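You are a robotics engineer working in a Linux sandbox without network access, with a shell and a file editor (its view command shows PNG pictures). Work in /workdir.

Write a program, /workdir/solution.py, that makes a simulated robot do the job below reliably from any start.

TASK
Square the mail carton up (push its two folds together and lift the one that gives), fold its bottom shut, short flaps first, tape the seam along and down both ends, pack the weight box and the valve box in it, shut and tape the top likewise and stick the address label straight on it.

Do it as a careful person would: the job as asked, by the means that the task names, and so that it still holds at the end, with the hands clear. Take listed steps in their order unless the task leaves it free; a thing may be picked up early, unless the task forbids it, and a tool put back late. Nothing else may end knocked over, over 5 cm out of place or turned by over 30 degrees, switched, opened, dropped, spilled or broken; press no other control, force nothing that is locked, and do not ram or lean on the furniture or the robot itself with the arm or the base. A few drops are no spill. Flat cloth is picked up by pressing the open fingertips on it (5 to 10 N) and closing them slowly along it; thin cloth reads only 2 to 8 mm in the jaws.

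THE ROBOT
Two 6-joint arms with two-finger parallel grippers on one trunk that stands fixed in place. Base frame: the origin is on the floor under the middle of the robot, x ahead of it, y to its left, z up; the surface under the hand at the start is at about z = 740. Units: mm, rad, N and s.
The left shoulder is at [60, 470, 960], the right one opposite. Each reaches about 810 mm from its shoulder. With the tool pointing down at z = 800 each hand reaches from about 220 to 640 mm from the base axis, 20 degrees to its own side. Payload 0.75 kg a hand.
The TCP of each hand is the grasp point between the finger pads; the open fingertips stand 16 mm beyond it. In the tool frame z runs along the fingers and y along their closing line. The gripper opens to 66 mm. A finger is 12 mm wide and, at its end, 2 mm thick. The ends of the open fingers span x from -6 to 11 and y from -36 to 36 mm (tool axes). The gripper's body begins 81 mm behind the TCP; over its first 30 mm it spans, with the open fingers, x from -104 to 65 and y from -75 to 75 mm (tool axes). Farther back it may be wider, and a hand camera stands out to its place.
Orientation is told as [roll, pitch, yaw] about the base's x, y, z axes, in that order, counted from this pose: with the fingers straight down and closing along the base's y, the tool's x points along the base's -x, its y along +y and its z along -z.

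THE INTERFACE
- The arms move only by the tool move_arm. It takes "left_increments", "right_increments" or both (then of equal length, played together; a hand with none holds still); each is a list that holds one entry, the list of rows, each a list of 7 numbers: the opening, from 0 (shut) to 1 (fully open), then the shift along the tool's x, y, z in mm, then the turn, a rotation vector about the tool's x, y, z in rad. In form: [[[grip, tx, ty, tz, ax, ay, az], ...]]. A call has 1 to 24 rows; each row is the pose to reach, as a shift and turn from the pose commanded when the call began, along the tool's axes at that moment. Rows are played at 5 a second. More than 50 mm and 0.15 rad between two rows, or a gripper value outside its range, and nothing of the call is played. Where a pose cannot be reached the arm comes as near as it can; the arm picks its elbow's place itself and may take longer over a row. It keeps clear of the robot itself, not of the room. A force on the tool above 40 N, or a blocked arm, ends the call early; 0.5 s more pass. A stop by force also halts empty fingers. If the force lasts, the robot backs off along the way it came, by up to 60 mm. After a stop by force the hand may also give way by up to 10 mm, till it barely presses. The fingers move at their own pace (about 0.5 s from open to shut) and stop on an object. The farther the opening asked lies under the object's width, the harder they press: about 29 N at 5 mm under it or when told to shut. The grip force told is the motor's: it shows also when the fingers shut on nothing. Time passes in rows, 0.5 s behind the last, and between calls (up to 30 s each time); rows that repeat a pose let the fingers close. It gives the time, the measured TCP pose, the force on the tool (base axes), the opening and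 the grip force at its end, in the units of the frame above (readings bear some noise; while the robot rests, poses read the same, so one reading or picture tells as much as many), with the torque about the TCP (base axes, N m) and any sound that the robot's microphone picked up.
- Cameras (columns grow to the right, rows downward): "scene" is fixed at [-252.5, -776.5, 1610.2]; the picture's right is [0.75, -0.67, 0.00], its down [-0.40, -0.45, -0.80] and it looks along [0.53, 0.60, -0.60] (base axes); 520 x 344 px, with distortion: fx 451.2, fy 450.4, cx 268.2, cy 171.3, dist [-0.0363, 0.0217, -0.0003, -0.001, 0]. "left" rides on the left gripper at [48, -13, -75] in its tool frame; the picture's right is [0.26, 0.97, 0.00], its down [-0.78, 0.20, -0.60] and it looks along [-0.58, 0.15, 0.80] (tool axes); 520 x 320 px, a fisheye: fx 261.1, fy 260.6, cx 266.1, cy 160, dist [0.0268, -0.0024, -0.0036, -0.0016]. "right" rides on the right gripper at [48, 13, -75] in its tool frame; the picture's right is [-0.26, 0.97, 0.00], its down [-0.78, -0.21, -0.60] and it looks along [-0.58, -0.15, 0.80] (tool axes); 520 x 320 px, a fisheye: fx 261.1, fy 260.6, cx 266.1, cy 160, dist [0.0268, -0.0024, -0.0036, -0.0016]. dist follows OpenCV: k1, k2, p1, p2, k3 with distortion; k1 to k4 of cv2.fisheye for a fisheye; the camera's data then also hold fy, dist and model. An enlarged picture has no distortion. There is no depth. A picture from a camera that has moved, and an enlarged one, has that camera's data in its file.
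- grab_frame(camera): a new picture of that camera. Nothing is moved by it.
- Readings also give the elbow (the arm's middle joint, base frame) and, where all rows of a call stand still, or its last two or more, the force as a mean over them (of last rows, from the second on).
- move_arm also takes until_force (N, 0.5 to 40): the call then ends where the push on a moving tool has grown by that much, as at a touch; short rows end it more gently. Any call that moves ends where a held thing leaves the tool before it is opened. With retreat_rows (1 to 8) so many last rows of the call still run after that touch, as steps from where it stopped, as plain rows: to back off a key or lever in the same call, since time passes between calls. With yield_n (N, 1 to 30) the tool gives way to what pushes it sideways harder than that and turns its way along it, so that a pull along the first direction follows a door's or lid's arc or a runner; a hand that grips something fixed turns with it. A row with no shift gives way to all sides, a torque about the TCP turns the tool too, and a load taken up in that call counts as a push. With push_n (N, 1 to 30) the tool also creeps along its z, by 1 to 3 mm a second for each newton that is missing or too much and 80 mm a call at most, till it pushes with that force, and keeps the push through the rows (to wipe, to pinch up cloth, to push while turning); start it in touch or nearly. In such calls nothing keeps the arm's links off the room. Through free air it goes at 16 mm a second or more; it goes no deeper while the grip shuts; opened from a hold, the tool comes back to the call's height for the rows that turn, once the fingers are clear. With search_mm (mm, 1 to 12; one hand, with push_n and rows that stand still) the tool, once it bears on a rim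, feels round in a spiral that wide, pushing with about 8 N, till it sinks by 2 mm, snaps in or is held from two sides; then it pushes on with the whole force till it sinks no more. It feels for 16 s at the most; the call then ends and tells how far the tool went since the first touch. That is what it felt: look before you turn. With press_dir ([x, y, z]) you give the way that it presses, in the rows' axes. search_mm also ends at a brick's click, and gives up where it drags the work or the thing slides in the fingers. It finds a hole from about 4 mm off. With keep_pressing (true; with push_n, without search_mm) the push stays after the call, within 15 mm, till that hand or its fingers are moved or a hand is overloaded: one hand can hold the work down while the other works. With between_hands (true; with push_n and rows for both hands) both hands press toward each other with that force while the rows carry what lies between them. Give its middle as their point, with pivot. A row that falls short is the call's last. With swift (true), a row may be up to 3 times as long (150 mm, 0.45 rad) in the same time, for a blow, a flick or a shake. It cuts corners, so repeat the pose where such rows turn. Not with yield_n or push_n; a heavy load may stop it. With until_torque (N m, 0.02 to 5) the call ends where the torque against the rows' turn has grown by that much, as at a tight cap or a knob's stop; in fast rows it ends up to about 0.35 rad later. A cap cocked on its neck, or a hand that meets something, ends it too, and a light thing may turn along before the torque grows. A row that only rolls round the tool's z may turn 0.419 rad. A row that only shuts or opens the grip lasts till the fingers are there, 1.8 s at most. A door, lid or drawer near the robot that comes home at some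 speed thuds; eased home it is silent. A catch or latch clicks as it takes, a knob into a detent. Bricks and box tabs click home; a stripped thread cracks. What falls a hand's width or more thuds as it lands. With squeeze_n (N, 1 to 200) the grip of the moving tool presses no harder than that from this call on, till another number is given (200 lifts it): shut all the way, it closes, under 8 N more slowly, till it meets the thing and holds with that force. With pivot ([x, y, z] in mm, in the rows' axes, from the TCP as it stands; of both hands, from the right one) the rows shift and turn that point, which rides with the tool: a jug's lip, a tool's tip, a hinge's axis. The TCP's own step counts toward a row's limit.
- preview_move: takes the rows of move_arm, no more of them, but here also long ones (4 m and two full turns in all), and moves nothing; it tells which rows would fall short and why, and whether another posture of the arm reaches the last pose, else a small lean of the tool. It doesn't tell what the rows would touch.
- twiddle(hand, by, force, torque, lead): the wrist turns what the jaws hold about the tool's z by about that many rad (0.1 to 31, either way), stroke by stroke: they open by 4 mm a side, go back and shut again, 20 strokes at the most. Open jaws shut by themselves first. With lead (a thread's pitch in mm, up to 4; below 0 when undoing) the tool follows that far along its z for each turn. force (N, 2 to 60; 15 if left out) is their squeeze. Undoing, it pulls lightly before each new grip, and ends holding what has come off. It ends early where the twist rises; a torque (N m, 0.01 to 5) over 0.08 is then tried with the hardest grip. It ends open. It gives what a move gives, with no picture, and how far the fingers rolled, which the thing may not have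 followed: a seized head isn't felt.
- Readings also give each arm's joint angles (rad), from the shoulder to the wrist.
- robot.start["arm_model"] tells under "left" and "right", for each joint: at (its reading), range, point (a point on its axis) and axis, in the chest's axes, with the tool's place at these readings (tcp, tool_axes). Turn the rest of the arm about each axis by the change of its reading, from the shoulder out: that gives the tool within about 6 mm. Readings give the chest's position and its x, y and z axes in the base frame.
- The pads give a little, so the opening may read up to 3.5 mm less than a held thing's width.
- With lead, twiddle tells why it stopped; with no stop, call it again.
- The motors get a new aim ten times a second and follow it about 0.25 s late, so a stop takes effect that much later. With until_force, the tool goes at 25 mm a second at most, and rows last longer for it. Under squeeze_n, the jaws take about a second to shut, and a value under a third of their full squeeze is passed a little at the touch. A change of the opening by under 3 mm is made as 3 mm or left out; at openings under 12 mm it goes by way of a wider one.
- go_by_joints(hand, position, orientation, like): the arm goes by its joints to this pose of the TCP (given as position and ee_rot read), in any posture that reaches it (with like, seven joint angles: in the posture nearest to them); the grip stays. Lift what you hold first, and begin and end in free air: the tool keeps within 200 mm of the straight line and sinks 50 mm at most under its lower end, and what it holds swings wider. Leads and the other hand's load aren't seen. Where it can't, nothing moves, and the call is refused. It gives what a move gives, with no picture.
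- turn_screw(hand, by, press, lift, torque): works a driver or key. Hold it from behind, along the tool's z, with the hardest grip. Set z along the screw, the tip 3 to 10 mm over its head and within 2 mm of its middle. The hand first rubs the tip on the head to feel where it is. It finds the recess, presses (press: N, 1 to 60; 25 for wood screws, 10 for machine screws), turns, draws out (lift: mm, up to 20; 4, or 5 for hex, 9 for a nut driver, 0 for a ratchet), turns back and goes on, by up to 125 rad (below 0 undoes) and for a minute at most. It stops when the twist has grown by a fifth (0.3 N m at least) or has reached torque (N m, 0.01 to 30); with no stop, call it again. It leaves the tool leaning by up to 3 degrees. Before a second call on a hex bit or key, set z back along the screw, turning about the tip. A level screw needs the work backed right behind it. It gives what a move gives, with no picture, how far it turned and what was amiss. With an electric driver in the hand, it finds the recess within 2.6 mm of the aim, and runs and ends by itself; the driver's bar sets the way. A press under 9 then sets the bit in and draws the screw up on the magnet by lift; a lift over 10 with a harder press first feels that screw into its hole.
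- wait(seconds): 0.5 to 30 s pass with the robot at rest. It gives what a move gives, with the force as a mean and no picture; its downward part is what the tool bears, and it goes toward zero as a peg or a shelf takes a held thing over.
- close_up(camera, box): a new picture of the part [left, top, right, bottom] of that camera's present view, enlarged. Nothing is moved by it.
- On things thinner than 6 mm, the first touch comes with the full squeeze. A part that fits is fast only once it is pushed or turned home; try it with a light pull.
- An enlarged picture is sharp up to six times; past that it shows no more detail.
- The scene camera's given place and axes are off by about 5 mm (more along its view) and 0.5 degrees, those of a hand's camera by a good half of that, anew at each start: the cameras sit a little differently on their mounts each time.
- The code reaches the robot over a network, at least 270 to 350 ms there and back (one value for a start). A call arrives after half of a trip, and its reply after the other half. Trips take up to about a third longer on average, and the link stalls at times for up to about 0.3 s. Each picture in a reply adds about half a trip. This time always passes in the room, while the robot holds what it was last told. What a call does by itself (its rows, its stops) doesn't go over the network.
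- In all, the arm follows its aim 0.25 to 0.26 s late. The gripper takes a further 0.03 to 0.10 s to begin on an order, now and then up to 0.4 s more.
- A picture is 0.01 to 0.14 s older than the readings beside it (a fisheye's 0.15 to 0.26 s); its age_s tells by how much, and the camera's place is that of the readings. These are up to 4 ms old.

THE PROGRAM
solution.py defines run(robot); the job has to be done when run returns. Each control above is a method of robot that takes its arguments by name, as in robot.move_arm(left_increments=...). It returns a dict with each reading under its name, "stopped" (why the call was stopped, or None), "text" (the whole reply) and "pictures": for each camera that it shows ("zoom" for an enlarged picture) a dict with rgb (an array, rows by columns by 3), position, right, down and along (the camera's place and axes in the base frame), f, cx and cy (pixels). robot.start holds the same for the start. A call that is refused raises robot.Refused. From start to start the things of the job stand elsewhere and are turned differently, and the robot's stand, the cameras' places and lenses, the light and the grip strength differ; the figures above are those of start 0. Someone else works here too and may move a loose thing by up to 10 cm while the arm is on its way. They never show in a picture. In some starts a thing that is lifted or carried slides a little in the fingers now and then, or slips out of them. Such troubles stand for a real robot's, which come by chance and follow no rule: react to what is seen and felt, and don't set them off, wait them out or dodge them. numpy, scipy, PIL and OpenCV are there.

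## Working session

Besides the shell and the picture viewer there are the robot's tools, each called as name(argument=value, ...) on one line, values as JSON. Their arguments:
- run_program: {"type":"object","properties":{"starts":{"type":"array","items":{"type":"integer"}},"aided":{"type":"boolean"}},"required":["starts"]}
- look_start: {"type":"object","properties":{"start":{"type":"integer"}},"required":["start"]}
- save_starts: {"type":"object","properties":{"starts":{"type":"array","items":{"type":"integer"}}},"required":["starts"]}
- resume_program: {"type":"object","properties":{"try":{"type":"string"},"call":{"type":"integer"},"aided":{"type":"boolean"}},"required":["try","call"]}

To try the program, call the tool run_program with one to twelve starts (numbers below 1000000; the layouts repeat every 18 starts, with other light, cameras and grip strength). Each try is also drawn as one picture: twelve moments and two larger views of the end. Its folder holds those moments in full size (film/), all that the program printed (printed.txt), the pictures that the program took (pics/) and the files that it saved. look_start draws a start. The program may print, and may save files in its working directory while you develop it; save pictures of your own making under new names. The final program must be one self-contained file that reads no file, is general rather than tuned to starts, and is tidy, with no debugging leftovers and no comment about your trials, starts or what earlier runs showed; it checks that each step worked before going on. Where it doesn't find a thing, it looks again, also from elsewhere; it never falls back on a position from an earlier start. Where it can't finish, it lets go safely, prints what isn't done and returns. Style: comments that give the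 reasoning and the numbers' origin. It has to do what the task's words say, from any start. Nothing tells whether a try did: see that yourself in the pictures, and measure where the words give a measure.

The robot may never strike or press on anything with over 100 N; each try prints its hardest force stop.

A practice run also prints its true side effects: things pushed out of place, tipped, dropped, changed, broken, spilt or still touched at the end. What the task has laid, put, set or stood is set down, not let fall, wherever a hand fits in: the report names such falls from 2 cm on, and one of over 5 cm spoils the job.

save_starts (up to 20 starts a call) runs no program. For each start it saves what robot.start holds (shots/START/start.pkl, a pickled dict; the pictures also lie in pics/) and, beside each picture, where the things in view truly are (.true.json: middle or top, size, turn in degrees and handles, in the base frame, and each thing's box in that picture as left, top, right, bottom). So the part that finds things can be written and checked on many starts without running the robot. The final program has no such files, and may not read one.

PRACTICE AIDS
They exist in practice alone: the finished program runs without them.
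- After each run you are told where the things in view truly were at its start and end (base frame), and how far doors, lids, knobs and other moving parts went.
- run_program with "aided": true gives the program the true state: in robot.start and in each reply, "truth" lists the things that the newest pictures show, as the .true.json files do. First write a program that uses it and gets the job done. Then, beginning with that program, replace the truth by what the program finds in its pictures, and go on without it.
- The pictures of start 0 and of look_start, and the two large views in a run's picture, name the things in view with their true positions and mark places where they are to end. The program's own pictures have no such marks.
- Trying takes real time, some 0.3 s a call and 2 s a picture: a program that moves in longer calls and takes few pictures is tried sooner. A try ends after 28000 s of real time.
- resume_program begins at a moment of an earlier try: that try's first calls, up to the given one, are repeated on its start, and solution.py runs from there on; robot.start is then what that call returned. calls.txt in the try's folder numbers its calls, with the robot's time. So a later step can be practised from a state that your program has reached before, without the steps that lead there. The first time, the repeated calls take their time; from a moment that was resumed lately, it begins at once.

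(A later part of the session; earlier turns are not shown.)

View /tmp/m.png

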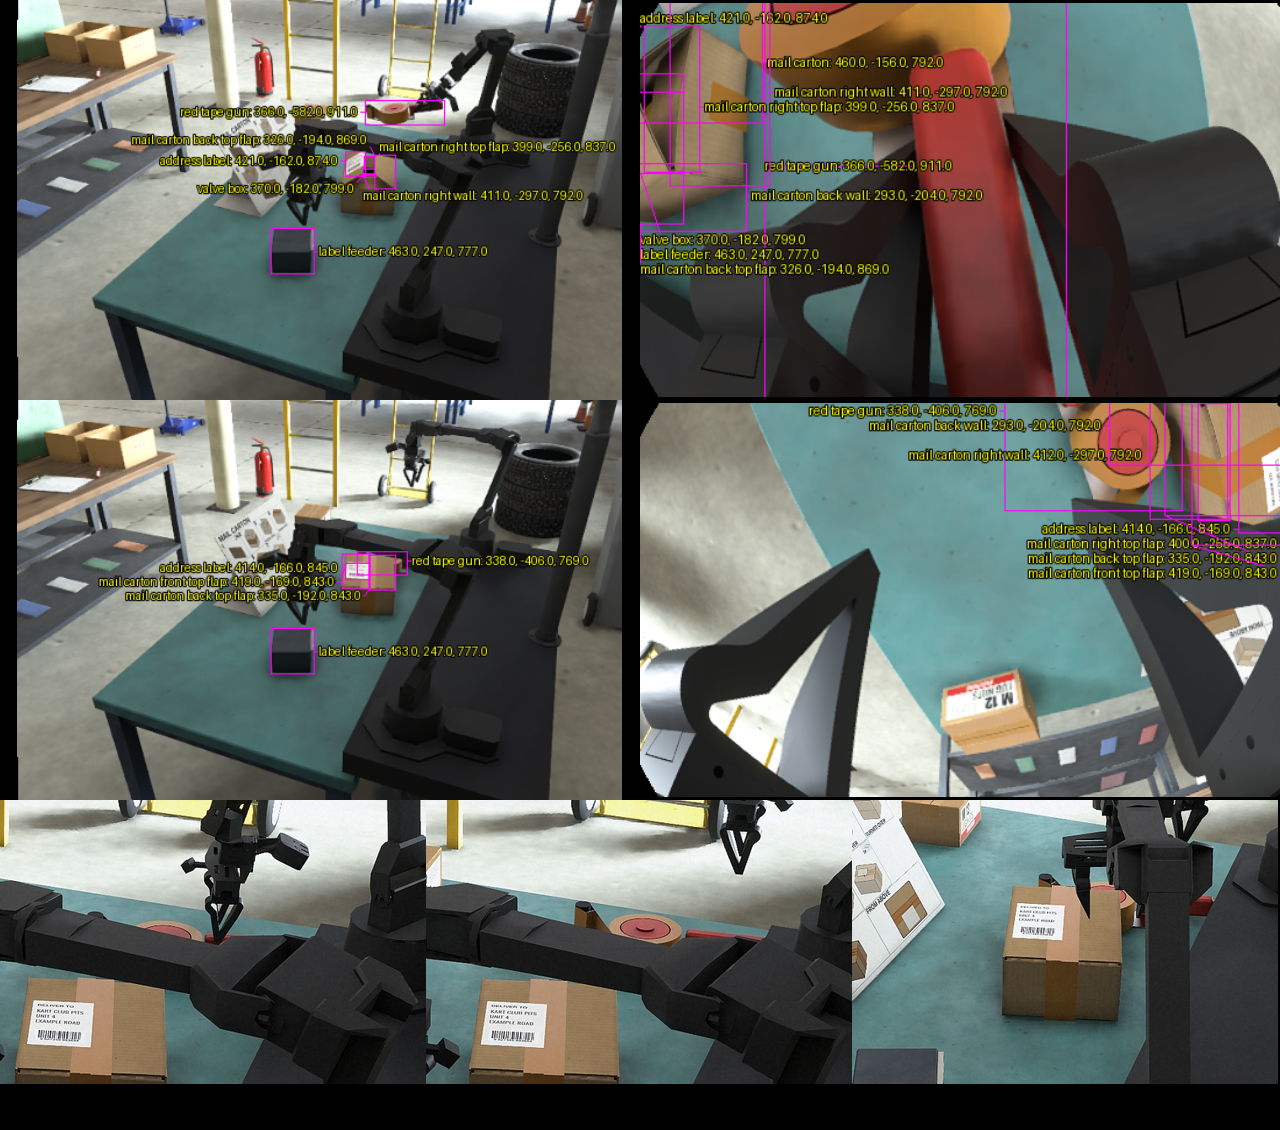

